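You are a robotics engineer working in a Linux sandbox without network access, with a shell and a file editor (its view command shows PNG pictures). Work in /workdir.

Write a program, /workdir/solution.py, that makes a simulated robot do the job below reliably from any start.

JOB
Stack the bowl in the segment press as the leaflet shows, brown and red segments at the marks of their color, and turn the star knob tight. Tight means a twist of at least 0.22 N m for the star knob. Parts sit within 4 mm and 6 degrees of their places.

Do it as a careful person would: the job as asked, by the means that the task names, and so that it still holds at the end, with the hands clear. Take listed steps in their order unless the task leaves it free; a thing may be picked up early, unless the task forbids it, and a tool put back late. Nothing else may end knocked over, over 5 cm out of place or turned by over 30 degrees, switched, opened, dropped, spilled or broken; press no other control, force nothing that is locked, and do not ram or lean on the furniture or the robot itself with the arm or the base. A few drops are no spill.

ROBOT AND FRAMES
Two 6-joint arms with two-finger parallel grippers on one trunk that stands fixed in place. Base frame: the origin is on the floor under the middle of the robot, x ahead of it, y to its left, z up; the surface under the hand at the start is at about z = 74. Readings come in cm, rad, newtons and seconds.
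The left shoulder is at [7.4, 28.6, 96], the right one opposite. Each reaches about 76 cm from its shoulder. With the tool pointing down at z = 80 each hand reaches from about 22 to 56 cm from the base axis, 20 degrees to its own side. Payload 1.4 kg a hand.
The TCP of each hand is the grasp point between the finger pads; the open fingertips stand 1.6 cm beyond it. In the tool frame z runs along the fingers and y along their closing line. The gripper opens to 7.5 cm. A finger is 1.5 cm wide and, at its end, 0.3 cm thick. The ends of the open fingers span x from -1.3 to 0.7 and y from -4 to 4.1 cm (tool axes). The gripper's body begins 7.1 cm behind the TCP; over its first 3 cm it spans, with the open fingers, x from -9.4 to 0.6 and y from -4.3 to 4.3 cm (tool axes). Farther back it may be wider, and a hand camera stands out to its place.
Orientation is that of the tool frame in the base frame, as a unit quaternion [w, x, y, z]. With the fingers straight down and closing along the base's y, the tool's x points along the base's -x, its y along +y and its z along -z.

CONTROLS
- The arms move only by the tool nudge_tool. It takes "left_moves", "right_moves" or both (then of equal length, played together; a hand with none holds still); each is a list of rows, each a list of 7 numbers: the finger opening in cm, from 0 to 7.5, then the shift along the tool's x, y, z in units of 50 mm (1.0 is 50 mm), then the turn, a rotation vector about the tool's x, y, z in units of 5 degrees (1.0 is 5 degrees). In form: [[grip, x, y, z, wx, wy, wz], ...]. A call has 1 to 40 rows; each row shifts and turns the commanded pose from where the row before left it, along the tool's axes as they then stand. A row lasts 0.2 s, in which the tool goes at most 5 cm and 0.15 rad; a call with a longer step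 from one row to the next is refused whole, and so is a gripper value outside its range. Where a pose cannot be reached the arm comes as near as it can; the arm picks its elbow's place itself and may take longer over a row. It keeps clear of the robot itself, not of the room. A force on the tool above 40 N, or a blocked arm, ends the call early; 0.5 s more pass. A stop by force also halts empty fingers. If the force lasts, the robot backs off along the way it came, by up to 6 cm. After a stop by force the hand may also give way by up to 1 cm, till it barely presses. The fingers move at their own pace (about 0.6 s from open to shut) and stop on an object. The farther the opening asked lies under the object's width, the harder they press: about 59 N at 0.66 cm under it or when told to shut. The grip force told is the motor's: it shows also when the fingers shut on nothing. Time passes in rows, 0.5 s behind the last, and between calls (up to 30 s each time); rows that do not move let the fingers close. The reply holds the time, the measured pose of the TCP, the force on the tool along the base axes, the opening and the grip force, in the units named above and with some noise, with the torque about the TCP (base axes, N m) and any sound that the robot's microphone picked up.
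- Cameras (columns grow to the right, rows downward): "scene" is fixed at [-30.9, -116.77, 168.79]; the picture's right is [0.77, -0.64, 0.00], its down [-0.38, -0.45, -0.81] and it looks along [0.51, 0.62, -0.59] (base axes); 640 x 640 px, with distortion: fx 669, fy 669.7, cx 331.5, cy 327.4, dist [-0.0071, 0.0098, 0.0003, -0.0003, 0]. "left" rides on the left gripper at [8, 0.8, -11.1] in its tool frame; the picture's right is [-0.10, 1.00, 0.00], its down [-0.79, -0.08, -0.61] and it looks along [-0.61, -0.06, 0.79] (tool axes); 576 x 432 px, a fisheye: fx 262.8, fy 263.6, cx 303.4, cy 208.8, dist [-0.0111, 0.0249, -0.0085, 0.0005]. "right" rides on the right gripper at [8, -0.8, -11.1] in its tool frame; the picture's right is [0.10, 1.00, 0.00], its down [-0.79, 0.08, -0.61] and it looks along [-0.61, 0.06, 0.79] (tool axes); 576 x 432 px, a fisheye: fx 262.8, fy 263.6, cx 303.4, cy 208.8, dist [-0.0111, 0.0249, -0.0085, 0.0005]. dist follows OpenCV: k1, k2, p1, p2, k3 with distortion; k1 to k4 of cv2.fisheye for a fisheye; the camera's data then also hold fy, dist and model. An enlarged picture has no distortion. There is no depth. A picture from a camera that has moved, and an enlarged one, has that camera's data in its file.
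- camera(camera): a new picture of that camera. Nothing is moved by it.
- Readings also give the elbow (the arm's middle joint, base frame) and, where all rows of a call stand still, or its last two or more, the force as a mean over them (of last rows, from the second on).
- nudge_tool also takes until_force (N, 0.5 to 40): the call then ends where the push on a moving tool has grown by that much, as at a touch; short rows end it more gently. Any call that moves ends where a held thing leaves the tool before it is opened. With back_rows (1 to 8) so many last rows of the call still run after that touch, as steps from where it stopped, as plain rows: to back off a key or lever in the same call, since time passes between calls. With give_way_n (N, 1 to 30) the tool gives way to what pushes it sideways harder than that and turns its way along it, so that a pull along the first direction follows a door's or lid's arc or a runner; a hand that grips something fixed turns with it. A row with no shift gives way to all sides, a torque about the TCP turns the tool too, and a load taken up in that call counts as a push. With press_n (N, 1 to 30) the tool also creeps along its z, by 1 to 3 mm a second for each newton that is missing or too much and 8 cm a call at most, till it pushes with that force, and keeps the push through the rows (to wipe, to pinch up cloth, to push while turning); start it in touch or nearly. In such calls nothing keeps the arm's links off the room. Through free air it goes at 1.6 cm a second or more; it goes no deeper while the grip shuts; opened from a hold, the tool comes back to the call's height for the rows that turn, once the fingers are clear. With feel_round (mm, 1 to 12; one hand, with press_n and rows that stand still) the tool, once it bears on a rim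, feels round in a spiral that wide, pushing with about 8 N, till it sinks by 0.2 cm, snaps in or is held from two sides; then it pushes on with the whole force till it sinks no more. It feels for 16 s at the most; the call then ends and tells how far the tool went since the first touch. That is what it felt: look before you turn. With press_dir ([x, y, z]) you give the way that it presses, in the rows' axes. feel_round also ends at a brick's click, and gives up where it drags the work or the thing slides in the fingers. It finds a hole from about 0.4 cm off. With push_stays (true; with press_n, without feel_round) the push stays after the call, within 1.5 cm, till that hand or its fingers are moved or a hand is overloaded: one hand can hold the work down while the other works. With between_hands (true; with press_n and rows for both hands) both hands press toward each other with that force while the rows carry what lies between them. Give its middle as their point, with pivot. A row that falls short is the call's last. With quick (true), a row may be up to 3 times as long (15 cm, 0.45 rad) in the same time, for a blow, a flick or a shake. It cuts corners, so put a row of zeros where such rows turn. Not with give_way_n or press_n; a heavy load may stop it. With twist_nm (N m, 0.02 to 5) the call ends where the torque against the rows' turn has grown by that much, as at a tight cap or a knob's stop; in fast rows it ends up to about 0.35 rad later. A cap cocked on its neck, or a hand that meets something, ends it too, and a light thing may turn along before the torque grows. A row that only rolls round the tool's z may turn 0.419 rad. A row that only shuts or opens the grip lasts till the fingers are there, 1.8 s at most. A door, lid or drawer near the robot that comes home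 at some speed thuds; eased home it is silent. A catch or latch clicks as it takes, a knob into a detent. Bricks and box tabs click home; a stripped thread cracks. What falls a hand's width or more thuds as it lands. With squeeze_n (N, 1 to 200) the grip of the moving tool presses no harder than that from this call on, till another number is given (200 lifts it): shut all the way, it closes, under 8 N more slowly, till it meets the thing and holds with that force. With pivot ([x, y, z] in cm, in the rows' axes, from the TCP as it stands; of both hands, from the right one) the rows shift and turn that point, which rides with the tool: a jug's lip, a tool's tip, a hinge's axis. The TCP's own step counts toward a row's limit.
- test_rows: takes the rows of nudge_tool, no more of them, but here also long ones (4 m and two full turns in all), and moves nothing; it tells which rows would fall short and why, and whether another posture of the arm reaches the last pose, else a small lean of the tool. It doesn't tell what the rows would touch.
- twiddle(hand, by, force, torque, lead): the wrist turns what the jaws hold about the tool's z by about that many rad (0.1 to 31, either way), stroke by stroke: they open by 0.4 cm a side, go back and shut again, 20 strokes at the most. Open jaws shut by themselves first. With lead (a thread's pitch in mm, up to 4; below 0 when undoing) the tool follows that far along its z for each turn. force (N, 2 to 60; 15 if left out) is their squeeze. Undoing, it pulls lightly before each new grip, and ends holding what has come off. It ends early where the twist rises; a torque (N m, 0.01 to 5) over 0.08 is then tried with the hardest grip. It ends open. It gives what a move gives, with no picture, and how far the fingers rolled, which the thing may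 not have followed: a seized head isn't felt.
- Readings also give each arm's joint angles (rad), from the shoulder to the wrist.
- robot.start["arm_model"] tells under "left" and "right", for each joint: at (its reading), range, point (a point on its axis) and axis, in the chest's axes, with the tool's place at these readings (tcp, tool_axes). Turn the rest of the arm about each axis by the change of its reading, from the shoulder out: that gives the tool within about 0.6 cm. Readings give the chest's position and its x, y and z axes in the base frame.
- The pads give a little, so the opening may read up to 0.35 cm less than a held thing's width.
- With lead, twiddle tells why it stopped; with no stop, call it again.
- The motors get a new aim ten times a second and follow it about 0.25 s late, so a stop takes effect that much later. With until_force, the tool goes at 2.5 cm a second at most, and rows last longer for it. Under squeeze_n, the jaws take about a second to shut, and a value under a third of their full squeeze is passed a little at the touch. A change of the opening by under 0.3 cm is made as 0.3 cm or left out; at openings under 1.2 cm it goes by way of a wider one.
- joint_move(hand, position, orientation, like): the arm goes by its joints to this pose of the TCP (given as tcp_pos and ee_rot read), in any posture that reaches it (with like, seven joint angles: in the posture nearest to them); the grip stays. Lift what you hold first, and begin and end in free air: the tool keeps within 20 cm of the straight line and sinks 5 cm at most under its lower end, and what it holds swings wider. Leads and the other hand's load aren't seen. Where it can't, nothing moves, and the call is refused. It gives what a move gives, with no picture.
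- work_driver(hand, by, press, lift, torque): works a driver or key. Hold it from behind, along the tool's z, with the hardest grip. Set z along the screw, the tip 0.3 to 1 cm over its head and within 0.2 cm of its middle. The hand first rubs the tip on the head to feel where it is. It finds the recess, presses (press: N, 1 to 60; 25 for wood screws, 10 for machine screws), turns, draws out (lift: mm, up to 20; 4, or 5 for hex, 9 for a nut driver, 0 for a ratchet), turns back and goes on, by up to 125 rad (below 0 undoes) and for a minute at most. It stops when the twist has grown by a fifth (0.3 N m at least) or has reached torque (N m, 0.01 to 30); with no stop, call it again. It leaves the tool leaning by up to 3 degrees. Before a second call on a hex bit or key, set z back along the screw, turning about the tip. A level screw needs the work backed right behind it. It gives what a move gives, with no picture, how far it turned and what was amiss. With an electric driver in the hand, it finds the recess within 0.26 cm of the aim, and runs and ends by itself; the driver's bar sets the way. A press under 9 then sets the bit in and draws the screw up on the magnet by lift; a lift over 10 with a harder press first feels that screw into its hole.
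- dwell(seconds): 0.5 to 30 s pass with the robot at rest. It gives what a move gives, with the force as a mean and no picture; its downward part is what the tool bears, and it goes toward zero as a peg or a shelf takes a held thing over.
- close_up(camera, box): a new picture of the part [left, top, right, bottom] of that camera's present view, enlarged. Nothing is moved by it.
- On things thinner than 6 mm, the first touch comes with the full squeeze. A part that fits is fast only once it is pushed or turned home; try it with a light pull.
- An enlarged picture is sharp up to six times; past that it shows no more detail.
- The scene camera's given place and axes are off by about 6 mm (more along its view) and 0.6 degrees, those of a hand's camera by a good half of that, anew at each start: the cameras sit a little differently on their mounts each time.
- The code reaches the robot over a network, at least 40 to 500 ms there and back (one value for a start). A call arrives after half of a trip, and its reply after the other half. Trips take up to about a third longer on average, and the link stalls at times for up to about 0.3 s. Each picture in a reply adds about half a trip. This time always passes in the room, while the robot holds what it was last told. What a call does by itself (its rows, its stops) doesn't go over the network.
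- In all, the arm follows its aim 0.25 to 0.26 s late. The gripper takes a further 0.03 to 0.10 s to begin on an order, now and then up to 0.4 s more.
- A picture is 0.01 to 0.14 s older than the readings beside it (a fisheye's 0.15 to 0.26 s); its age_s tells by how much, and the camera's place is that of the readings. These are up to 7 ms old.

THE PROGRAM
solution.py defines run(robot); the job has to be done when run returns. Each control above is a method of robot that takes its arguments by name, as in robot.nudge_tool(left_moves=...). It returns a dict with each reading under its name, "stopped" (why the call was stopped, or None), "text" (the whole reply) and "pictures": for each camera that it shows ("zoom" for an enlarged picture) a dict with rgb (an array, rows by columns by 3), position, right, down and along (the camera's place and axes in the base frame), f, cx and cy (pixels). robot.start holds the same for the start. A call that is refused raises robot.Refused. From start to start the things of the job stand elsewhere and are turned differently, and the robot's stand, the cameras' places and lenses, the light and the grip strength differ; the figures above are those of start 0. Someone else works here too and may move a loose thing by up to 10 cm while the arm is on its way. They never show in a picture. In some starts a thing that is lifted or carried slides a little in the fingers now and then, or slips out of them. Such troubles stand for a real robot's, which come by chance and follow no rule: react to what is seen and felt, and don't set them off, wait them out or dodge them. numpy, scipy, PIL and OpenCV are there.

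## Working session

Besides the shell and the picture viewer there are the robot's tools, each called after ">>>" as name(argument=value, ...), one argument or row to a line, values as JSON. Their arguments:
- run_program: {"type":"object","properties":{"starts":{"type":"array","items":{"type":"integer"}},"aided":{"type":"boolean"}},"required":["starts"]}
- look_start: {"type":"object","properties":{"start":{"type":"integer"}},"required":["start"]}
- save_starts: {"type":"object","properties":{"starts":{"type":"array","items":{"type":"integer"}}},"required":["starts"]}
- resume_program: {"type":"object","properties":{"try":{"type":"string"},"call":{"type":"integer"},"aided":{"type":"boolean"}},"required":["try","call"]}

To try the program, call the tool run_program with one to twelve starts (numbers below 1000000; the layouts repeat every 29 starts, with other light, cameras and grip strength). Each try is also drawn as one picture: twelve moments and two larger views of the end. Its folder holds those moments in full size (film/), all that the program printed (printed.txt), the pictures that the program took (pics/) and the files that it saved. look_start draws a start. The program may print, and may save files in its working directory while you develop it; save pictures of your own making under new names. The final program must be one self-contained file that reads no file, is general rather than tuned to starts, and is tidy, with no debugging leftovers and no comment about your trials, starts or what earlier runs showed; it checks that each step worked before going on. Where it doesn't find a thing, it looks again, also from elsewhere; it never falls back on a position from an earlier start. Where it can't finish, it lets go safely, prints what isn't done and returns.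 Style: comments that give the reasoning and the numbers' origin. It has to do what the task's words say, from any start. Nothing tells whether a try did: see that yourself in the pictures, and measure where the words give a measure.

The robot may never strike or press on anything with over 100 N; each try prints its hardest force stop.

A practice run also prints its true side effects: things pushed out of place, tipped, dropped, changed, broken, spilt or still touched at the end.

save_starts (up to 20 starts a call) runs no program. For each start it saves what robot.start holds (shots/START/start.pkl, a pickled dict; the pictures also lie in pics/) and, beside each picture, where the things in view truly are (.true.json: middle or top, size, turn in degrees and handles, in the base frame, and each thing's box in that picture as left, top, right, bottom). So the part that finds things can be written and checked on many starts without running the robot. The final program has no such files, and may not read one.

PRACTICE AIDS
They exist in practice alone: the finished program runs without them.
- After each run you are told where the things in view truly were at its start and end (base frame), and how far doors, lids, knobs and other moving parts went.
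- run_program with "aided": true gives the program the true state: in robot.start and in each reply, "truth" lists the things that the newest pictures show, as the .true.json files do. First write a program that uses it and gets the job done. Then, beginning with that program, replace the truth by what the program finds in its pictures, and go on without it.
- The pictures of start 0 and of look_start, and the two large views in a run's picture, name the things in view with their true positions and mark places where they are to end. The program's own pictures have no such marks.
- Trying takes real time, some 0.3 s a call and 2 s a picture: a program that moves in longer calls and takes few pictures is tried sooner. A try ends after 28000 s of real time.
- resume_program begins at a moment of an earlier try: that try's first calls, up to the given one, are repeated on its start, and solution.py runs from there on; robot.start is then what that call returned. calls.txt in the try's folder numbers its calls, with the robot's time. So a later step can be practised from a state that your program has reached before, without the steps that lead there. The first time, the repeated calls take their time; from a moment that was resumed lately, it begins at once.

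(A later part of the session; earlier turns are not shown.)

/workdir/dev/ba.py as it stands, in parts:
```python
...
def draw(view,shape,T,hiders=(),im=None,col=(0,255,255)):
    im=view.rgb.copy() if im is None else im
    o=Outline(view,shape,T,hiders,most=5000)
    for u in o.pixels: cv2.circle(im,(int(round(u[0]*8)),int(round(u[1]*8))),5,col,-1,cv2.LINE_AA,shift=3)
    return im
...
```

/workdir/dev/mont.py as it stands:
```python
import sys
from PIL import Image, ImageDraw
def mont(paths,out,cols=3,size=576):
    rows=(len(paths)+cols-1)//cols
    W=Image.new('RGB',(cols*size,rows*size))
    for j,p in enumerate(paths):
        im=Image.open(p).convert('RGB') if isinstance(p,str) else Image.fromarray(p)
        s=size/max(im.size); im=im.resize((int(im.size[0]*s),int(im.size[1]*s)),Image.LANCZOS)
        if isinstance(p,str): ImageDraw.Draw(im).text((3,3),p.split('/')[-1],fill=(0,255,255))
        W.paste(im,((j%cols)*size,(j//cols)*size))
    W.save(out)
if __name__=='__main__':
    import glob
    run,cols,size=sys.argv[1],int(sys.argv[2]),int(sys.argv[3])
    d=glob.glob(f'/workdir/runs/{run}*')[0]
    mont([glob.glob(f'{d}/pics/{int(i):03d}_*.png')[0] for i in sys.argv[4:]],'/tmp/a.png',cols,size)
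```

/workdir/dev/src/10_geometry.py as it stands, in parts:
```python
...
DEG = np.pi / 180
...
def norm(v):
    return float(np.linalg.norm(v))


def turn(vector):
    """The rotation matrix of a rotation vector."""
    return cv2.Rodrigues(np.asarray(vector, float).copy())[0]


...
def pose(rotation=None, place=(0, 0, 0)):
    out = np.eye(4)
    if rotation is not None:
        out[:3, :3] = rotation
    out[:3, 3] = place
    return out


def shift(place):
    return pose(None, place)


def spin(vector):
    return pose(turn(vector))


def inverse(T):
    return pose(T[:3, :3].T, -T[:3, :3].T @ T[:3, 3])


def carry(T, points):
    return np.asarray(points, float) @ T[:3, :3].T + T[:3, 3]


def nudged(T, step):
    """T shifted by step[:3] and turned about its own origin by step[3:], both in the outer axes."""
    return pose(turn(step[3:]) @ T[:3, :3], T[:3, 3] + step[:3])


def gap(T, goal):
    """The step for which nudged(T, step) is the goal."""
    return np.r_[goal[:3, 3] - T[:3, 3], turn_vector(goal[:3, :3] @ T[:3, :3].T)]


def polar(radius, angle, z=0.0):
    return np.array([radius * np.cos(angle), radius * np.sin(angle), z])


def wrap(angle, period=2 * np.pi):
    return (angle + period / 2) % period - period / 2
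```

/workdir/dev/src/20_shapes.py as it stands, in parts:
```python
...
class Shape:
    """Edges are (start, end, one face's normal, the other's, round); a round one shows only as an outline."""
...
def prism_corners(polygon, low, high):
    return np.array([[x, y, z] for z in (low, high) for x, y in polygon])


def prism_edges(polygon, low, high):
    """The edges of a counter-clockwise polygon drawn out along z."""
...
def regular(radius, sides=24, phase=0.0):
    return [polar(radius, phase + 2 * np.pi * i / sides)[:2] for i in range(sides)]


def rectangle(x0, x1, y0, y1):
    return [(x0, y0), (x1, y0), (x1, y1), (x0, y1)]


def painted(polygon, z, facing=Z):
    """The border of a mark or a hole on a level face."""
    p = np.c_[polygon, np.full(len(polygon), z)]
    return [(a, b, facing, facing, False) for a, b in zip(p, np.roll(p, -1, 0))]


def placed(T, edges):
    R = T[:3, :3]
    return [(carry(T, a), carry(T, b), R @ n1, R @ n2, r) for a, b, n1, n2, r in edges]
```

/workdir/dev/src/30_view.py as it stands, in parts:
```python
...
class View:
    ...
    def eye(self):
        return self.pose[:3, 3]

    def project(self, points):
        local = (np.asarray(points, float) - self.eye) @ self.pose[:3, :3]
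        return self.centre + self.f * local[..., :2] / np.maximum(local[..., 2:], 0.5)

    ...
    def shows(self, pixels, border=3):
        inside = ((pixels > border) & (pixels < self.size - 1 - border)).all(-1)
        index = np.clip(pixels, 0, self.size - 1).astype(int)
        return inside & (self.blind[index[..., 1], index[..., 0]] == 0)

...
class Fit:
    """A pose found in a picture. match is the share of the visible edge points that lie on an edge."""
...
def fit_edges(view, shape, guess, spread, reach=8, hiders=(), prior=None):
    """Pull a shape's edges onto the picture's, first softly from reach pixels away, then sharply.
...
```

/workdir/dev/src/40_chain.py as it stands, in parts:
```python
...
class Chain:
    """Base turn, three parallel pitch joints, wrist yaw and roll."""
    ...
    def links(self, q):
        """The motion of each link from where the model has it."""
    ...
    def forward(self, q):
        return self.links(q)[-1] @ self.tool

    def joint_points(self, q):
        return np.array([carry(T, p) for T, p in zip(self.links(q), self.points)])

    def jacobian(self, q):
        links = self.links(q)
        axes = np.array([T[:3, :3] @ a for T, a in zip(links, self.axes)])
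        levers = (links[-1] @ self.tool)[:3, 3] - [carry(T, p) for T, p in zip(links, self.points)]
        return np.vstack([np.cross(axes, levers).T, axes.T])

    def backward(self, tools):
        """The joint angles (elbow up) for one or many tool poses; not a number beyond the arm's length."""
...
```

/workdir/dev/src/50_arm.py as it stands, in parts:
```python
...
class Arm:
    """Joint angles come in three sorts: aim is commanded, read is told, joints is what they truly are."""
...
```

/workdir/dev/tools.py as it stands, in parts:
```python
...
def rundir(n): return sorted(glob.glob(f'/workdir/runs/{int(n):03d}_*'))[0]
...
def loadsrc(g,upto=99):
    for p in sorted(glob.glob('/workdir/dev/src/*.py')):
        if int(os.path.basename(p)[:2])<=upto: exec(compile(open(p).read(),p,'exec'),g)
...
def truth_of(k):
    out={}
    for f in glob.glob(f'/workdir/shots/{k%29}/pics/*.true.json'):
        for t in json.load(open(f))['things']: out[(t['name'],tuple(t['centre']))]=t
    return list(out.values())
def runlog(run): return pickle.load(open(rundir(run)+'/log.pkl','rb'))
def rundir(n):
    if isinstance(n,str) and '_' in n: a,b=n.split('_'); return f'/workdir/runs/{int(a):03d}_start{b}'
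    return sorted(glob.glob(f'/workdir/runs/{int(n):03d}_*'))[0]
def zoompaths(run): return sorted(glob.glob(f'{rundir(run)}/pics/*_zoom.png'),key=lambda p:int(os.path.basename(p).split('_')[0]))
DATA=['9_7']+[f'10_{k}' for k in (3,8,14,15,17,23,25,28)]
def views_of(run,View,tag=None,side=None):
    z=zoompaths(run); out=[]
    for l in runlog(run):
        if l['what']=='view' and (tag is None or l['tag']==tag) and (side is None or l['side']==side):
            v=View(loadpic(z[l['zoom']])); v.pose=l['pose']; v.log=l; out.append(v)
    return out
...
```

View /tmp/a.png

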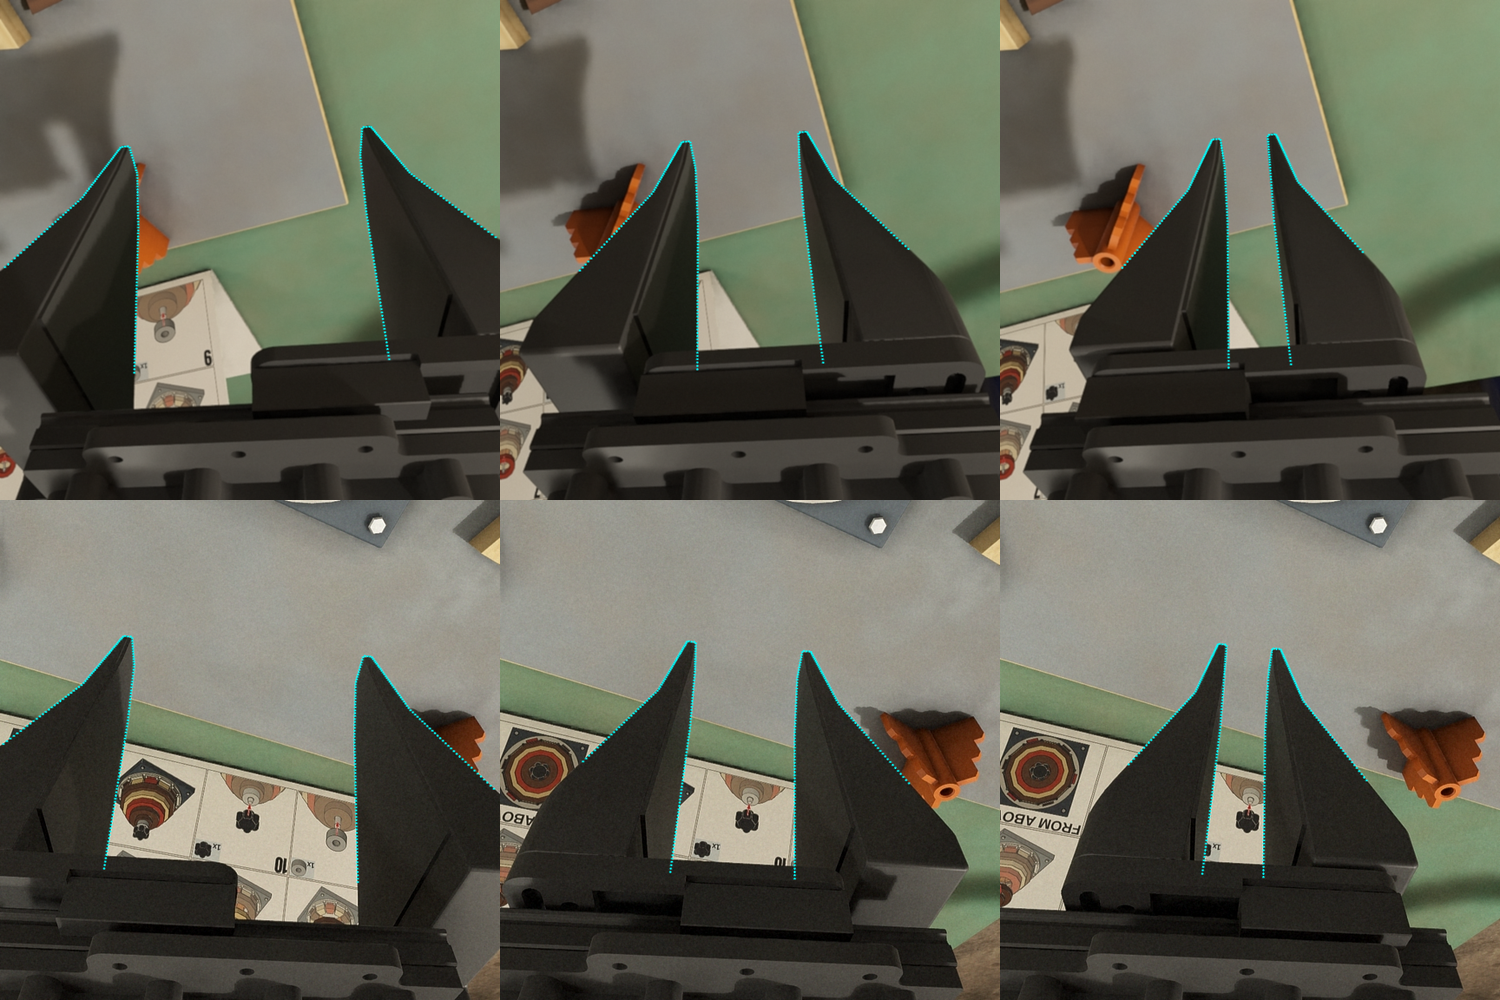

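View /tmp/b.png

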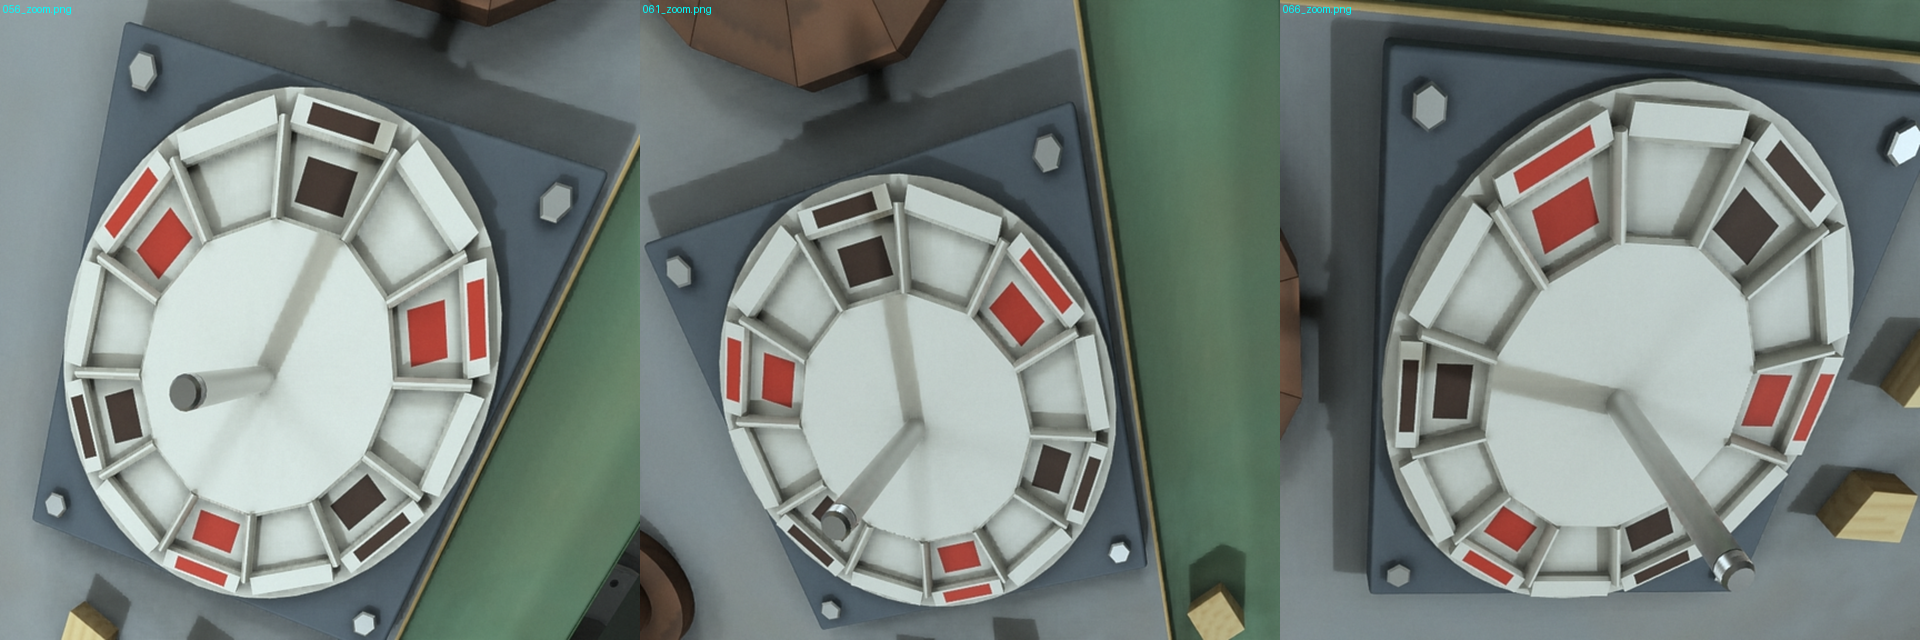

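```bash
cd /workdir; cat > dev/src/35_press.py <<'E'
# ---------------------------------------------------------------------------------------------
# The press. Its origin is on the board under the rod, its x points at a red mark. The sizes of
# the press and of the parts are measured from enlarged pictures of them.
# ---------------------------------------------------------------------------------------------
TABLE, BOARD = 74.0, 75.5
BASE_TOP, FLOOR, BOSS_TOP, FENCE_TOP, ROD_TOP = 1.96, 2.6, 3.0, 3.21, 15.8
POCKETS = 30 * DEG * np.arange(12)  # marks alternate with plain pockets: red, plain, brown, plain
FLOOR_MARK, FENCE_MARK = rectangle(5.96, 7.34, -1.0, 1.0), rectangle(8.18, 8.74, -1.3, 1.3)


def press_shape():
    base, plate, rod = rectangle(-9.5, 9.5, -9.5, 9.5), regular(9.39, 36), regular(0.487, 16)
    boss, fence = regular(5.38 / np.cos(15 * DEG), 12, 15 * DEG), rectangle(8.02, 8.89, -1.93, 1.93)
    edges = painted(base, BASE_TOP) + painted(plate, FLOOR) + painted(boss, BOSS_TOP)
    edges += [e for e in prism_edges(rod, BOSS_TOP + 0.3, ROD_TOP - 1.0) if e[4]]
    solids = [prism_corners(base, 0, BASE_TOP), prism_corners(regular(9.39, 12), BASE_TOP, FLOOR),
              prism_corners(boss, FLOOR, BOSS_TOP), prism_corners(regular(0.487, 8), BOSS_TOP, ROD_TOP)]
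    for number, angle in enumerate(POCKETS):
        T = spin(Z * angle)
        edges += placed(T, painted(fence, FENCE_TOP))
        solids.append(carry(T, prism_corners(fence, FLOOR, FENCE_TOP)))
        if number % 2 == 0:
            edges += placed(T, painted(FLOOR_MARK, FLOOR + 0.01) + painted(FENCE_MARK, FENCE_TOP + 0.01))
    for x, y in rectangle(-8.25, 8.25, -8.25, 8.25):
        edges += placed(shift([x, y, 0]), painted(regular(0.6, 6), 2.36))
    return Shape(edges, solids)


PRESS = press_shape()


def from_above(views, level, corner, cells, cell):
    """The views laid onto a level plane, rows along x and columns along y, and which cells they cover."""
    rows, columns = np.mgrid[:cells[0], :cells[1]]
    points = np.stack([corner[0] + cell * rows, corner[1] + cell * columns, np.full(rows.shape, level)], -1)
    picture, seen = np.zeros(points.shape, np.float32), np.zeros(rows.shape, bool)
    for view in views:
        pixels = view.project(points).astype(np.float32)
        shown = view.shows(pixels) & ~seen
        smooth = cv2.GaussianBlur(view.rgb, (0, 0), 2.0)
        picture[shown] = cv2.remap(smooth, pixels, None, cv2.INTER_LINEAR)[shown]
        seen |= shown
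    return picture, seen


def guess_press(views, near, reach):
    """The pose within reach of near at which a drawing of the press from above fits best, and how well."""
    cell, half = 0.5, 26
    cells = 2 * (int(reach / cell) + half) + 1
    corner = np.asarray(near[:2]) - cell * (cells // 2)
    picture, seen = from_above(views, BOARD + FLOOR, corner, (cells, cells), cell)
    if seen.sum() < 500:
        return 0.0, None
    picture[~seen] = np.median(picture[seen], axis=0)

    def features(rgb):
        red = np.maximum(rgb[..., 0] - rgb[..., 1], 0)
        return cv2.GaussianBlur(np.dstack([rgb[..., 1], 2 * red]), (0, 0), 1.0)

    picture, best = features(picture), (0.0, None)
    for yaw in np.arange(0, 360, 7.5) * DEG:
        drawing = np.full((2 * half + 1, 2 * half + 1, 3), 130, np.float32)
        patches = [(0, rectangle(-9.5, 9.5, -9.5, 9.5), (70, 80, 95)), (0, regular(9.2), (200, 200, 200))]
        patches += [(angle, mark, (75, 60, 55) if number % 2 else (200, 60, 50))
                    for number, angle in enumerate(POCKETS[::2]) for mark in (FLOOR_MARK, FENCE_MARK)]
        for angle, polygon, colour in patches:
            pixels = (np.array(polygon) @ turn(Z * (yaw + angle))[:2, :2].T / cell + half)[:, ::-1]
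            cv2.fillConvexPoly(drawing, np.round(16 * pixels).astype(np.int32), colour, shift=4)
        scores = cv2.matchTemplate(picture, features(drawing), cv2.TM_CCOEFF_NORMED)
        row, column = np.unravel_index(scores.argmax(), scores.shape)
        if scores[row, column] > best[0]:
            place = corner + cell * (np.array([row, column]) + half)
            best = float(scores[row, column]), pose(turn(Z * yaw), [*place, BOARD])
    return best
E
cat > dev/t_press.py <<'E'
from tools import *
loadsrc(globals())
from ba import draw
import time
mounts=pickle.load(open('/workdir/dev/mounts.pkl','rb'))
def fixview(v,r):
    v.pose=v.pose@inverse(v.log['mount'])@mounts[r,v.log['side']]
out={}; ims=[]
for r in DATA:
    k=int(r.split('_')[1]); tp=[t for t in truth_of(k) if 'press' in t['name']][0]
    V=views_of(r,View,'survey'); [fixview(v,r) for v in V]; s=''
    t=time.time()
    for i in range(0,12,2):
        sc,T=guess_press(V[i:i+2],V[i].eye+[20,0,0],35)
        s+=f' {sc:.2f}'+('' if T is None else f'({norm(T[:2,3]-tp["centre"][:2]):.0f},{wrap(np.arctan2(T[1,0],T[0,0])-(tp["yaw"]+180)*DEG)/DEG:.0f})')
    print(r,s,'%.1fs'%(time.time()-t)); s=''; S=[]
    for v in views_of(r,View,'calib'):
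        fixview(v,r); sc,T=guess_press([v],tp['centre'],8)
        f=fit_edges(v,PRESS,T,[3,3,3,.1,.1,.1],24); f=fit_edges(v,PRESS,f.pose,[3,3,3,.1,.1,.1],6)
        s+=f' {sc:.2f}/{f.match:.2f}'
        if f.match<.5: ims.append(draw(v,PRESS,f.pose))
        else: S.append(dict(v.log,M=inverse(v.pose)@f.pose,info=f.information,cam=v.pose,mount=mounts[r,v.log['side']]))
    print('    ',s); out[r]=S
pickle.dump(out,open('/workdir/dev/sightings.pkl','wb'))
if ims: mont(ims[:8],'/tmp/a.png',4,450)
E
cd dev; time python3 t_press.py
```

```text
9_7  0.63(1,0) 0.70(1,120) 0.50(1,0) 0.34(109,-112) 0.31(84,22) 0.28(54,-22) 0.9s
      0.70/0.66 0.76/0.72 0.72/0.72 0.70/0.69 0.75/0.80 0.67/0.66 0.58/0.65 0.57/0.66 0.69/0.69 0.60/0.68 0.70/0.69 0.63/0.68
10_3  0.31(85,-172) 0.34(48,97) 0.33(48,-157) 0.32(21,-52) 0.66(0,-128) 0.66(1,0) 0.9s
      0.76/0.65 0.65/0.63 0.64/0.61 0.63/0.66 0.66/0.69 0.65/0.65 0.76/0.80 0.77/0.65 0.74/0.83 0.78/0.71 0.80/0.85 0.78/0.85
10_8  0.35(91,67) 0.40(36,22) 0.35(46,75) 0.29(31,-68) 0.65(2,120) 0.65(2,120) 0.9s
      0.54/0.49 0.59/0.66 0.62/0.66 0.62/0.65 0.64/0.67 0.56/0.64 0.72/0.70 0.66/0.66 0.76/0.67 0.71/0.69 0.71/0.83 0.66/0.67
10_14  0.33(58,172) 0.37(47,105) 0.36(45,-157) 0.41(2,7) 0.74(1,0) 0.67(2,0) 0.9s
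      0.78/0.70 0.60/0.68 0.63/0.67 0.68/0.67 0.73/0.67 0.63/0.70 0.78/0.83 0.75/0.83 0.75/0.82 0.81/0.81 0.73/0.72 0.75/0.69
10_15  0.59(3,-7) 0.74(2,112) 0.51(0,112) 0.29(107,-15) 0.34(86,-142) 0.30(54,-15) 1.0s
      0.75/0.68 0.79/0.74 0.73/0.72 0.75/0.84 0.76/0.82 0.72/0.67 0.62/0.65 0.61/0.64 0.68/0.68 0.64/0.79 0.72/0.81 0.66/0.66
10_17  0.38(53,82) 0.39(44,-180) 0.45(4,112) 0.28(33,105) 0.73(2,128) 0.76(1,128) 0.9s
      0.56/0.73 0.63/0.64 0.56/0.64 0.63/0.68 0.55/0.43 0.66/0.68 0.81/0.64 0.73/0.68 0.75/0.83 0.78/0.73 0.75/0.68 0.75/0.80
10_23  0.33(92,-172) 0.35(41,-68) 0.33(7,-52) 0.28(51,-105) 0.72(2,112) 0.72(4,120) 0.9s
      0.57/0.65 0.70/0.66 0.65/0.67 0.69/0.67 0.60/0.65 0.70/0.86 0.81/0.65 0.72/0.70 0.76/0.84 0.78/0.73 0.75/0.68 0.77/0.85
10_25  0.34(53,149) 0.39(37,-68) 0.39(34,-68) 0.27(53,172) 0.67(2,-121) 0.57(3,-1) 0.9s
      0.63/0.69 0.72/0.72 0.65/0.70 0.66/0.72 0.71/0.69 0.67/0.68 0.80/0.83 0.80/0.84 0.75/0.87 0.75/0.75 0.77/0.71 0.81/0.83
10_28  0.32(95,82) 0.35(42,105) 0.32(42,-90) 0.26(48,105) 0.75(1,0) 0.73(2,120) 1.0s
      0.53/0.66 0.69/0.65 0.63/0.67 0.65/0.68 0.53/0.67 0.68/0.68 0.80/0.64 0.76/0.68 0.73/0.69 0.79/0.84 0.75/0.66 0.71/0.73
real	0m28.043s
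user	0m27.978s
sys	0m0.257s
```

```bash
cd /workdir; python3 - <<'E'
p='dev/src/35_press.py'; s=open(p).read()
s=s.replace('''    for yaw in np.arange(0, 360, 7.5) * DEG:
        drawing = np.full((2 * half + 1, 2 * half + 1, 3), 130, np.float32)
        patches = [(0, rectangle(-9.5, 9.5, -9.5, 9.5), (70, 80, 95)), (0, regular(9.2), (200, 200, 200))]
''','''    for yaw in np.arange(0, 120, 5) * DEG:
        drawing = np.full((2 * half + 1, 2 * half + 1, 3), 90, np.float32)
        patches = [(0, regular(9.2), (200, 200, 200))]
''').replace("cell, half = 0.5, 26","cell, half = 0.5, 23")
s+='''

def find_press(view, near, reach, hiders=()):
    """Fit the press to a view that shows all of it. The marks repeat every 120 degrees; the base does not."""
    score, guess = guess_press([view], near, reach)
    if score < 0.3:
        return Fit(None)
    loose = [3, 3, 3, 0.1, 0.1, 0.1]
    rough = fit_edges(view, PRESS, guess, loose, 24).pose
    turned = [rough @ spin(Z * third * 120 * DEG) for third in range(3)]
    fits = [fit_edges(view, PRESS, T, loose, 8, [(solids, T @ seat) for solids, seat in hiders]) for T in turned]
    return max(fits, key=lambda fit: fit.match)
'''
open(p,'w').write(s)
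p='dev/t_press.py'; s=open(p).read()
s=s.replace("""sc,T=guess_press([v],tp['centre'],8)
        f=fit_edges(v,PRESS,T,[3,3,3,.1,.1,.1],24); f=fit_edges(v,PRESS,f.pose,[3,3,3,.1,.1,.1],6)
        s+=f' {sc:.2f}/{f.match:.2f}'""","""f=find_press(v,tp['centre'],8)
        s+=f' {f.match:.2f}/{wrap(np.arctan2(f.pose[1,0],f.pose[0,0])-(tp["yaw"]+180)*DEG)/DEG:.0f}'""")
open(p,'w').write(s)
E
cd dev; time python3 t_press.py
cat > t_cal.py <<'E'
from tools import *
loadsrc(globals())
from scipy.optimize import least_squares
S=pickle.load(open('/workdir/dev/sightings.pkl','rb'))
G=[]
for r in DATA:
    st=pickle.load(open(rundir(r)+'/start.pkl','rb')); tp=[t for t in truth_of(int(r.split('_')[1])) if 'press' in t['name']][0]
    P=pose(turn(Z*(tp['yaw']+180)*DEG),tp['centre'][:2]+[75.5])
    for side in('left','right'):
        ch=Chain(st,side); rows=[]
        for s in S[r]:
            if s['side']!=side: continue
            tool=P@inverse(s['M'])@inverse(s['mount']); q=ch.backward(tool); d=q-s['read']
            if np.abs(d).max()>.2: continue
            pts=ch.joint_points(s['read']); com=carry(ch.forward(s['read']),[-4.4,0,-14]); out=polar(1,s['read'][0]-ch.at[0]+np.arctan2(-ch.axes[1][0],ch.axes[1][1]))
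            lev=(com-pts[1:4])@out
            rows.append(np.r_[d,s['aim']-s['read'],lev,s['read']])
        rows=np.array(rows); G.append(rows); print(r,side,(rows[:,:6].mean(0)*1000).round(),(rows[:,:6].std(0)*1000).round(1))
A=np.vstack([g-g.mean(0) for g in G])
for j in range(6):
    for cols in([6+j],[6+j,11+j] if 1<=j<=3 else [6+j,15+j]):
        c=np.linalg.lstsq(A[:,cols],A[:,j],rcond=None)[0]; print(j,cols,c*[1,1000][:len(c)],'rms',(A[:,j]-A[:,cols]@c).std()*1000/np.sqrt(5/6))
E
python3 t_cal.py
```

```text
9_7  0.67(1,0) 0.75(1,0) 0.55(2,5) 0.44(106,-20) 0.37(84,20) 0.35(31,20) 0.5s
      0.81/1 0.82/1 0.85/1 0.83/1 0.80/1 0.81/1 0.78/-0 0.77/-0 0.83/-1 0.82/-0 0.81/-0 0.79/-0
10_3  0.37(84,-45) 0.45(47,-20) 0.41(48,-40) 0.33(56,-25) 0.67(0,-5) 0.67(1,0) 0.5s
      0.77/-0 0.74/-0 0.69/-0 0.78/0 0.75/-0 0.81/-1 0.80/-3 0.79/-3 0.83/-2 0.86/-3 0.85/-2 0.85/-3
10_8  0.44(91,-70) 0.42(36,-85) 0.39(40,-40) 0.35(51,-20) 0.73(2,0) 0.70(2,5) 0.5s
      0.76/-4 0.75/-3 0.77/-4 0.82/-4 0.83/-4 0.78/-4 0.83/1 0.80/1 0.80/0 0.83/1 0.83/1 0.78/0
10_14  0.40(59,-70) 0.49(47,-40) 0.48(45,-40) 0.44(2,5) 0.79(1,5) 0.70(2,0) 0.5s
      0.87/0 0.79/0 0.78/-0 0.79/-0 0.83/0 0.79/0 0.83/2 0.83/2 0.83/2 0.81/2 0.88/2 0.83/1
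10_15  0.64(3,0) 0.80(2,-5) 0.57(0,-5) 0.42(106,-20) 0.39(85,-20) 0.33(53,-15) 0.5s
      0.83/-3 0.84/-3 0.84/-3 0.84/-3 0.81/-3 0.81/-3 0.76/2 0.76/2 0.83/2 0.79/2 0.81/2 0.78/2
10_17  0.43(53,-40) 0.43(43,-75) 0.48(4,-5) 0.32(33,-15) 0.79(2,5) 0.79(1,5) 0.5s
      0.73/1 0.79/1 0.78/1 0.76/1 0.73/1 0.84/1 0.75/4 0.84/3 0.83/4 0.86/4 0.84/4 0.80/4
10_23  0.40(93,-50) 0.40(41,-70) 0.38(24,-10) 0.31(23,-20) 0.78(2,-5) 0.75(4,-5) 0.5s
      0.77/-1 0.82/-1 0.79/-1 0.78/-1 0.74/-1 0.86/-1 0.78/-3 0.86/-3 0.84/-3 0.85/-3 0.84/-3 0.85/-3
10_25  0.39(53,32) 0.42(51,27) 0.37(39,7) 0.32(53,57) 0.70(2,117) 0.60(3,117) 0.5s
      0.79/1 0.83/1 0.82/0 0.85/0 0.79/1 0.80/0 0.83/-2 0.84/-1 0.86/-2 0.86/-1 0.82/-2 0.83/-2
10_28  0.41(95,-50) 0.47(40,-20) 0.34(24,-40) 0.31(29,-65) 0.82(1,5) 0.75(2,0) 0.5s
      0.79/-1 0.81/-0 0.80/-0 0.77/-0 0.77/-0 0.83/-1 0.75/2 0.85/3 0.83/2 0.84/2 0.81/2 0.85/2
9_7 left [  4. -33.  14. -10.   0. -19.] [17.4  5.7  7.8  9.1  8.9 19.2]
9_7 right [ 10.  -0. -14.  25.  37. -16.] [4.2 3.4 2.  2.7 3.2 4.8]
10_3 left [-13.   1.  -9.  33. -11.  -5.] [2.  4.4 5.3 4.1 5.1 6.3]
10_3 right [  5.  -7. -10.  11. -22. -40.] [7.6 5.2 1.9 2.9 5.5 7.2]
10_8 left [ 29. -82.  79. -71.  18. 105.] [ 6.8  5.7 21.8 15.2  4.5  5.1]
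10_8 right [  0. -39.  16.  -8.   6.  11.] [20.   3.8 11.1 15.5 11.  20.3]
10_14 left [26. -8. -2.  2. 49.  1.] [3.3 4.2 4.2 4.3 6.3 8.7]
10_14 right [ -8.  27. -39.  45.  -4.  23.] [ 5.9  5.2 14.4  9.1  3.4  6.4]
10_15 left [ 11. -36.  15. -17.  37.  61.] [14.3  4.9  7.8  8.7  4.3 17.2]
10_15 right [ -1.   1. -15.  34.  27.  34.] [4.5 2.9 3.3 3.8 3.7 3.9]
10_17 left [ 13. -60.  41. -38.  -4.  -4.] [11.1  5.3 19.4 18.7  9.  10.5]
10_17 right [ 15. -30.   7.  -6.  10.  79.] [20.8  1.3 12.7 12.9  9.6 19.1]
10_23 left [ 11. -33.  17. -12.  20.  16.] [ 8.4  4.7  9.9 12.1  7.5  7.5]
10_23 right [ 39. -61.  35. -45.   3. -11.] [35.4  9.3 22.4 22.  15.8 33. ]
10_25 left [-23.  26. -29.  54. -14. -32.] [ 2.3  6.2 12.3  7.7  3.7  4.2]
10_25 right [ 19. -59.  36. -45.  -7.  -5.] [29.  20.  19.1 19.9 15.6 27.5]
10_28 left [ -8. -28.  12.   4. -19.  12.] [ 6.7  3.3  9.8 11.7  5.6  7. ]
10_28 right [ 18.  13. -27.  33.  56.  45.] [2.9 4.  6.5 4.4 4.6 2.4]
0 [6] [0.52] rms 15.425248457509275
0 [6, 15] [-0.252 41.768] rms 11.397589571910448
1 [7] [-0.026] rms 7.374883698721956
1 [7, 12] [-0.035  0.076] rms 7.346180816809564
2 [8] [-0.17] rms 13.173507380537385
2 [8, 13] [-0.174  0.111] rms 13.153563059576523
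3 [9] [-0.158] rms 12.480201559809473
3 [9, 14] [-0.098  2.698] rms 11.873973472369855
4 [10] [0.132] rms 8.396911960053963
4 [10, 19] [ 0.009 16.438] rms 7.666749594719185
5 [11] [-0.095] rms 15.835681931507388
5 [11, 20] [ 0.018 -4.78 ] rms 15.58051012835137
real	0m28.467s
user	0m28.638s
sys	0m0.233s
```

```bash
cd /workdir/dev; cat > t_cal2.py <<'E'
from tools import *
loadsrc(globals())
from scipy.optimize import least_squares
S=pickle.load(open('/workdir/dev/sightings.pkl','rb'))
for r in DATA:
    st=pickle.load(open(rundir(r)+'/start.pkl','rb')); tp=[t for t in truth_of(int(r.split('_')[1])) if 'press' in t['name']][0]
    P=pose(turn(Z*(tp['yaw']+180)*DEG),tp['centre'][:2]+[75.5])
    for side in('left','right'):
        ch=Chain(st,side); SS=[s for s in S[r] if s['side']==side]
        def res(x,mode):
            o=[]
            for s in SS:
                q=s['read']+x[:6]-Arm.GIVE*(s['aim']-s['read']); T=ch.forward(q); m=s['mount']
                if mode=='base': T=nudged(T,np.r_[x[6:9]*50,0,0,0])
                if mode=='mount': m=m@pose(turn(x[9:12]),x[6:9]*50)
                if mode=='tool': T=T@pose(turn(x[9:12]),x[6:9]*50)
                o.append(gap(P@inverse(m@s['M']),T)*[1,1,1,30,30,30])
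            return np.r_[np.concatenate(o),x*2]
        line=f'{r:6s}{side:6s}'
        for mode in('none','base','tool'):
            f=least_squares(res,np.zeros(12),args=(mode,)); e=f.fun[:-12].reshape(-1,6)
            line+=f' | {mode} {np.sqrt((e[:,:3]**2).sum(1).mean()):.2f} {np.sqrt((e[:,3:]**2).sum(1).mean())/30/DEG:.2f}'
            if mode!='none': line+=f' {(f.x[6:9]*50).round(1)}'
            if mode=='base': line+=f' {(f.x[:6]*1000).round()}'
        print(line)
E
python3 t_cal2.py
```

```text
9_7   left   | none 0.49 0.48 | base 0.09 0.48 [-1.2  0.   0.3] [ -0.   7. -16. -26.  -1. -23.] | tool 0.30 0.48 [ 0.2  0.1 -1.3]
9_7   right  | none 0.15 0.24 | base 0.08 0.24 [-0.3 -0.3  0.7] [ 12.  13.  -0.  -7.  36. -13.] | tool 0.12 0.20 [ 0.  -0.1 -0.2]
10_3  left   | none 0.17 0.38 | base 0.10 0.38 [-0.3  0.3  0.5] [-13.  14.  -1.  11. -12.  -6.] | tool 0.14 0.36 [-0.1  0.  -0.3]
10_3  right  | none 0.20 0.45 | base 0.08 0.33 [-0.8  0.1  0.3] [-13.  15. -17.  -6. -26. -58.] | tool 0.16 0.41 [ 0.  -0.  -0.5]
10_8  left   | none 0.53 0.47 | base 0.10 0.29 [-3.   0.2  0.1] [-15.  25. -44. -48.  -7.  70.] | tool 0.41 0.47 [ 0.5 -0.5 -0.8]
10_8  right  | none 0.58 0.44 | base 0.09 0.42 [-1.3 -0.4  0.3] [  6.   4. -11. -36.   7.  16.] | tool 0.28 0.37 [ 0.9  0.1 -1.2]
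10_14 left   | none 0.24 0.56 | base 0.19 0.48 [-0.8 -0.   0.7] [  7.   6.  10. -24.  41. -14.] | tool 0.21 0.45 [ 0.1  0.1 -0.1]
10_14 right  | none 0.25 0.44 | base 0.08 0.44 [0.5 0.  0.3] [-5.  5. -3. 31. -4. 25.] | tool 0.14 0.39 [-0.1 -0.2  1.2]
10_15 left   | none 0.46 0.26 | base 0.09 0.23 [-1.1  0.2  0.5] [ 15.   1.  -4. -39.  38.  64.] | tool 0.29 0.25 [ 0.1  0.  -1.2]
10_15 right  | none 0.17 0.29 | base 0.09 0.28 [-0.1 -0.6  0.8] [12.  9.  7. -2. 31. 44.] | tool 0.13 0.19 [-0.1 -0.  -0.4]
10_17 left   | none 0.57 0.49 | base 0.11 0.31 [-1.7  0.2  0.1] [ -8.   4. -19. -40. -16. -22.] | tool 0.39 0.44 [ 0.7  0.1 -0.5]
10_17 right  | none 0.56 0.43 | base 0.17 0.33 [-1.3 -0.3  0. ] [ -4.  16. -36. -14.   2.  63.] | tool 0.38 0.37 [ 0.1  0.1 -1.7]
10_23 left   | none 0.36 0.40 | base 0.14 0.32 [-1.   0.2  0.5] [ -1.   3.   2. -33.  14.   8.] | tool 0.23 0.35 [ 0.4 -0.  -0.6]
10_23 right  | none 0.84 0.48 | base 0.15 0.27 [-2.1 -0.  -0.2] [ -3.   5. -35. -49. -14. -48.] | tool 0.64 0.42 [ 0.  -0.1 -2.3]
10_25 left   | none 0.23 0.36 | base 0.14 0.36 [ 0.8  0.2 -0. ] [ -1.   6. -11.  51.  -5. -10.] | tool 0.19 0.31 [-0.3 -0.1 -0.1]
10_25 right  | none 0.60 0.61 | base 0.12 0.36 [-1.8  0.4  0. ] [-17.  -4. -14. -53. -21. -42.] | tool 0.33 0.71 [-0.3 -0.5 -1.5]
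10_28 left   | none 0.38 0.43 | base 0.18 0.39 [-0.9  0.3  0.3] [-13.   9. -16.  -7. -22.   8.] | tool 0.24 0.41 [ 0.4  0.1 -0.6]
10_28 right  | none 0.16 0.40 | base 0.16 0.33 [-0.1  0.3 -0.2] [  7.  11. -32.  38.  53.  34.] | tool 0.15 0.36 [-0.   0.2 -0.2]
```

```bash
cd /workdir
cd dev; cat > t_cal3.py <<'E'
from tools import *
loadsrc(globals())
S=pickle.load(open('/workdir/dev/sightings.pkl','rb'))
def levers(ch,q):
    pts=ch.joint_points(q); com=carry(ch.forward(q),[-4.4,0,-14]); ax=[T[:3,:3]@a for T,a in zip(ch.links(q),ch.axes)]
    return np.array([np.cross(com-p,-Z)@a for p,a in zip(pts,ax)])
G=[]
for r in DATA:
    st=pickle.load(open(rundir(r)+'/start.pkl','rb')); tp=[t for t in truth_of(int(r.split('_')[1])) if 'press' in t['name']][0]
    P=pose(turn(Z*(tp['yaw']+180)*DEG),tp['centre'][:2]+[75.5])
    for side in('left','right'):
        ch=Chain(st,side); G.append((ch,P,[s for s in S[r] if s['side']==side],r,side))
def solve(useg):
    n=9*len(G)+12; x=np.zeros(n); x[-12:-6]=Arm.GIVE
    W=np.array([1,1,1,30,30,30.])
    for it in range(4):
        A=[];b=[]
        for i,(ch,P,SS,_,_) in enumerate(G):
            for s in SS:
                lag=s['aim']-s['read']; lv=levers(ch,s['read'])/1000
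                q=s['read']+x[9*i:9*i+6]-x[-12:-6]*lag+x[-6:]*lv; T=ch.forward(q); T[:3,3]+=x[9*i+6:9*i+9]; J=ch.jacobian(q)
                a=np.zeros((6,n)); a[:,9*i:9*i+6]=J; a[:3,9*i+6:9*i+9]=np.eye(3); a[:,-12:-6]=-J*lag*useg[:6]; a[:,-6:]=J*lv*useg[6:]
                A.append(W[:,None]*a); b.append(W*gap(T,P@inverse(s['mount']@s['M'])))
        A=np.vstack(A); b=np.concatenate(b); K=np.r_[np.tile([.1/.03]*6+[.1/1.5,.1/.5,.1/.5],len(G)),np.full(12,.01)]**2
        H=A.T@A+np.diag(K); x+=np.linalg.solve(H,A.T@b-K*x*(np.arange(n)<n-12))
    e=b.reshape(-1,6); print('rms',np.sqrt((e**2).mean(0))/W*[1,1,1,57,57,57],'give',x[-12:-6],'sag',x[-6:],'sd',.12*np.sqrt(np.diag(np.linalg.inv(H)))[-12:]*useg)
    return x
solve(np.zeros(12)); solve(np.r_[np.ones(6),np.zeros(6)]); x=solve(np.ones(12))
d=x[:-12].reshape(-1,9); print((d*([1000]*6+[10]*3)).round()); print(d.mean(0),d.std(0))
# friction
R=[]
for ch,P,SS,r,side in G:
    for l in runlog(r):
        if l['what']=='play' and l['side']==side and len(l['aims'])>3:
            dq=l['read']-l['before']['read']; R.append((np.where(abs(dq)>.03,np.sign(dq),0),l['aim']-l['read'],levers(ch,l['read']),r+side))
for j in range(6):
    Rj=[x for x in R if x[0][j]]; s=np.array([x[0][j] for x in Rj]); y=np.array([x[1][j] for x in Rj])*1000; lv=np.array([x[2][j] for x in Rj])
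    A=np.c_[s,s*abs(lv),np.ones(len(s)),lv] if j else np.c_[s,np.ones(len(s))]
    c=np.linalg.lstsq(A,y,rcond=None)[0]; e=y-A@c; ids=np.array([x[3] for x in Rj])
    per=[np.mean((e*s)[ids==u]) for u in np.unique(ids)]; pb=[np.mean(e[ids==u]) for u in np.unique(ids)]
    print(j,c,'rms',e.std().round(1),'per-hand D sd',np.std(per).round(1),'B sd',np.std(pb).round(1),'lever',lv.min().round(),lv.max().round())
E
python3 t_cal3.py
```

```text
rms [0.072 0.056 0.089 0.257 0.2   0.138] give [0.45 0.1  0.05 0.2  0.17 0.17] sag [0. 0. 0. 0. 0. 0.] sd [0. 0. 0. 0. 0. 0. 0. 0. 0. 0. 0. 0.]
rms [0.064 0.056 0.083 0.202 0.138 0.128] give [0.311 0.034 0.024 0.078 0.06  0.1  ] sag [0. 0. 0. 0. 0. 0.] sd [0.036 0.016 0.02  0.018 0.02  0.028 0.    0.    0.    0.    0.    0.   ]
rms [0.055 0.058 0.079 0.193 0.118 0.133] give [0.308 0.037 0.026 0.05  0.088 0.098] sag [ 0.     0.11   0.307  0.742 -1.812 -1.12 ] sd [ 0.036  0.018  0.021  0.019  0.024  0.028 12.     0.073  0.222  0.324  0.82  11.991]
[[  0.   3. -24. -27.  -1. -22. -12.  -0.   3.]
 [ 10.   7. -14.  -1.  37. -15.  -3.  -2.   5.]
 [-13.   5. -10.  14. -10.  -5.  -2.   2.   3.]
 [-12.  11. -25.  -6. -25. -56.  -7.   1.   3.]
 [-12.   7. -28. -62.  -5.  72. -27.   1.   3.]
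 [  8.  -1. -13. -43.   8.  18. -13.  -4.   4.]
 [  6.  -3.   2. -21.  41. -16.  -7.  -2.   5.]
 [ -3.   0.   3.  18.  -4.  27.   5.  -0.   6.]
 [ 14.  -2. -17. -36.  38.  65. -11.   2.   4.]
 [  8.   2.  -9.   6.  31.  42.  -0.  -4.   5.]
 [ -6.  -6. -19. -44. -13. -20. -15.   2.   2.]
 [ -2.   9. -30. -27.   2.  64. -13.  -3.   3.]
 [  0.  -6.  -4. -34.  16.   9.  -9.   2.   5.]
 [ -0.   0. -28. -65. -14. -47. -21.  -1.   2.]
 [  4.  -2.  -5.  38.  -2.  -5.   9.   3.   2.]
 [-19.  -8. -23. -53. -21. -43. -17.   4.  -0.]
 [-11.  -2. -12. -15. -20.  10.  -7.   3.   4.]
 [  9.   4. -19.  20.  53.  36.  -0.   3.   2.]]
[-0.001  0.001 -0.015 -0.019  0.006  0.006 -0.841  0.033  0.338] [0.009 0.005 0.01  0.029 0.023 0.038 0.883 0.242 0.155]
0 [ 7.553 -0.144] rms 3.1 per-hand D sd 1.0 B sd 1.3 lever 0.0 0.0
1 [-4.313  0.836 -4.472  0.03 ] rms 4.2 per-hand D sd 1.4 B sd 1.8 lever 12.0 44.0
2 [ 18.965   0.003 -16.054   0.478] rms 5.7 per-hand D sd 2.0 B sd 2.5 lever 25.0 32.0
3 [19.527  0.727  0.641 -0.214] rms 4.8 per-hand D sd 2.4 B sd 1.6 lever -0.0 8.0
4 [16.376  3.749 -0.812  1.354] rms 5.0 per-hand D sd 3.0 B sd 2.2 lever -1.0 1.0
5 [  11.629  912.475   -0.513 -500.701] rms 6.7 per-hand D sd 2.7 B sd 1.4 lever -0.0 0.0
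```

```bash
cd /workdir
python3 - <<'E'
import sys; sys.path.insert(0,'/workdir/dev')
from tools import *
z=[p for p in zoompaths(6) if int(os.path.basename(p)[:3])>=46]; print(len(z)); mont(z[:20],'/tmp/a.png',5,380)
E
```

```text
14
```

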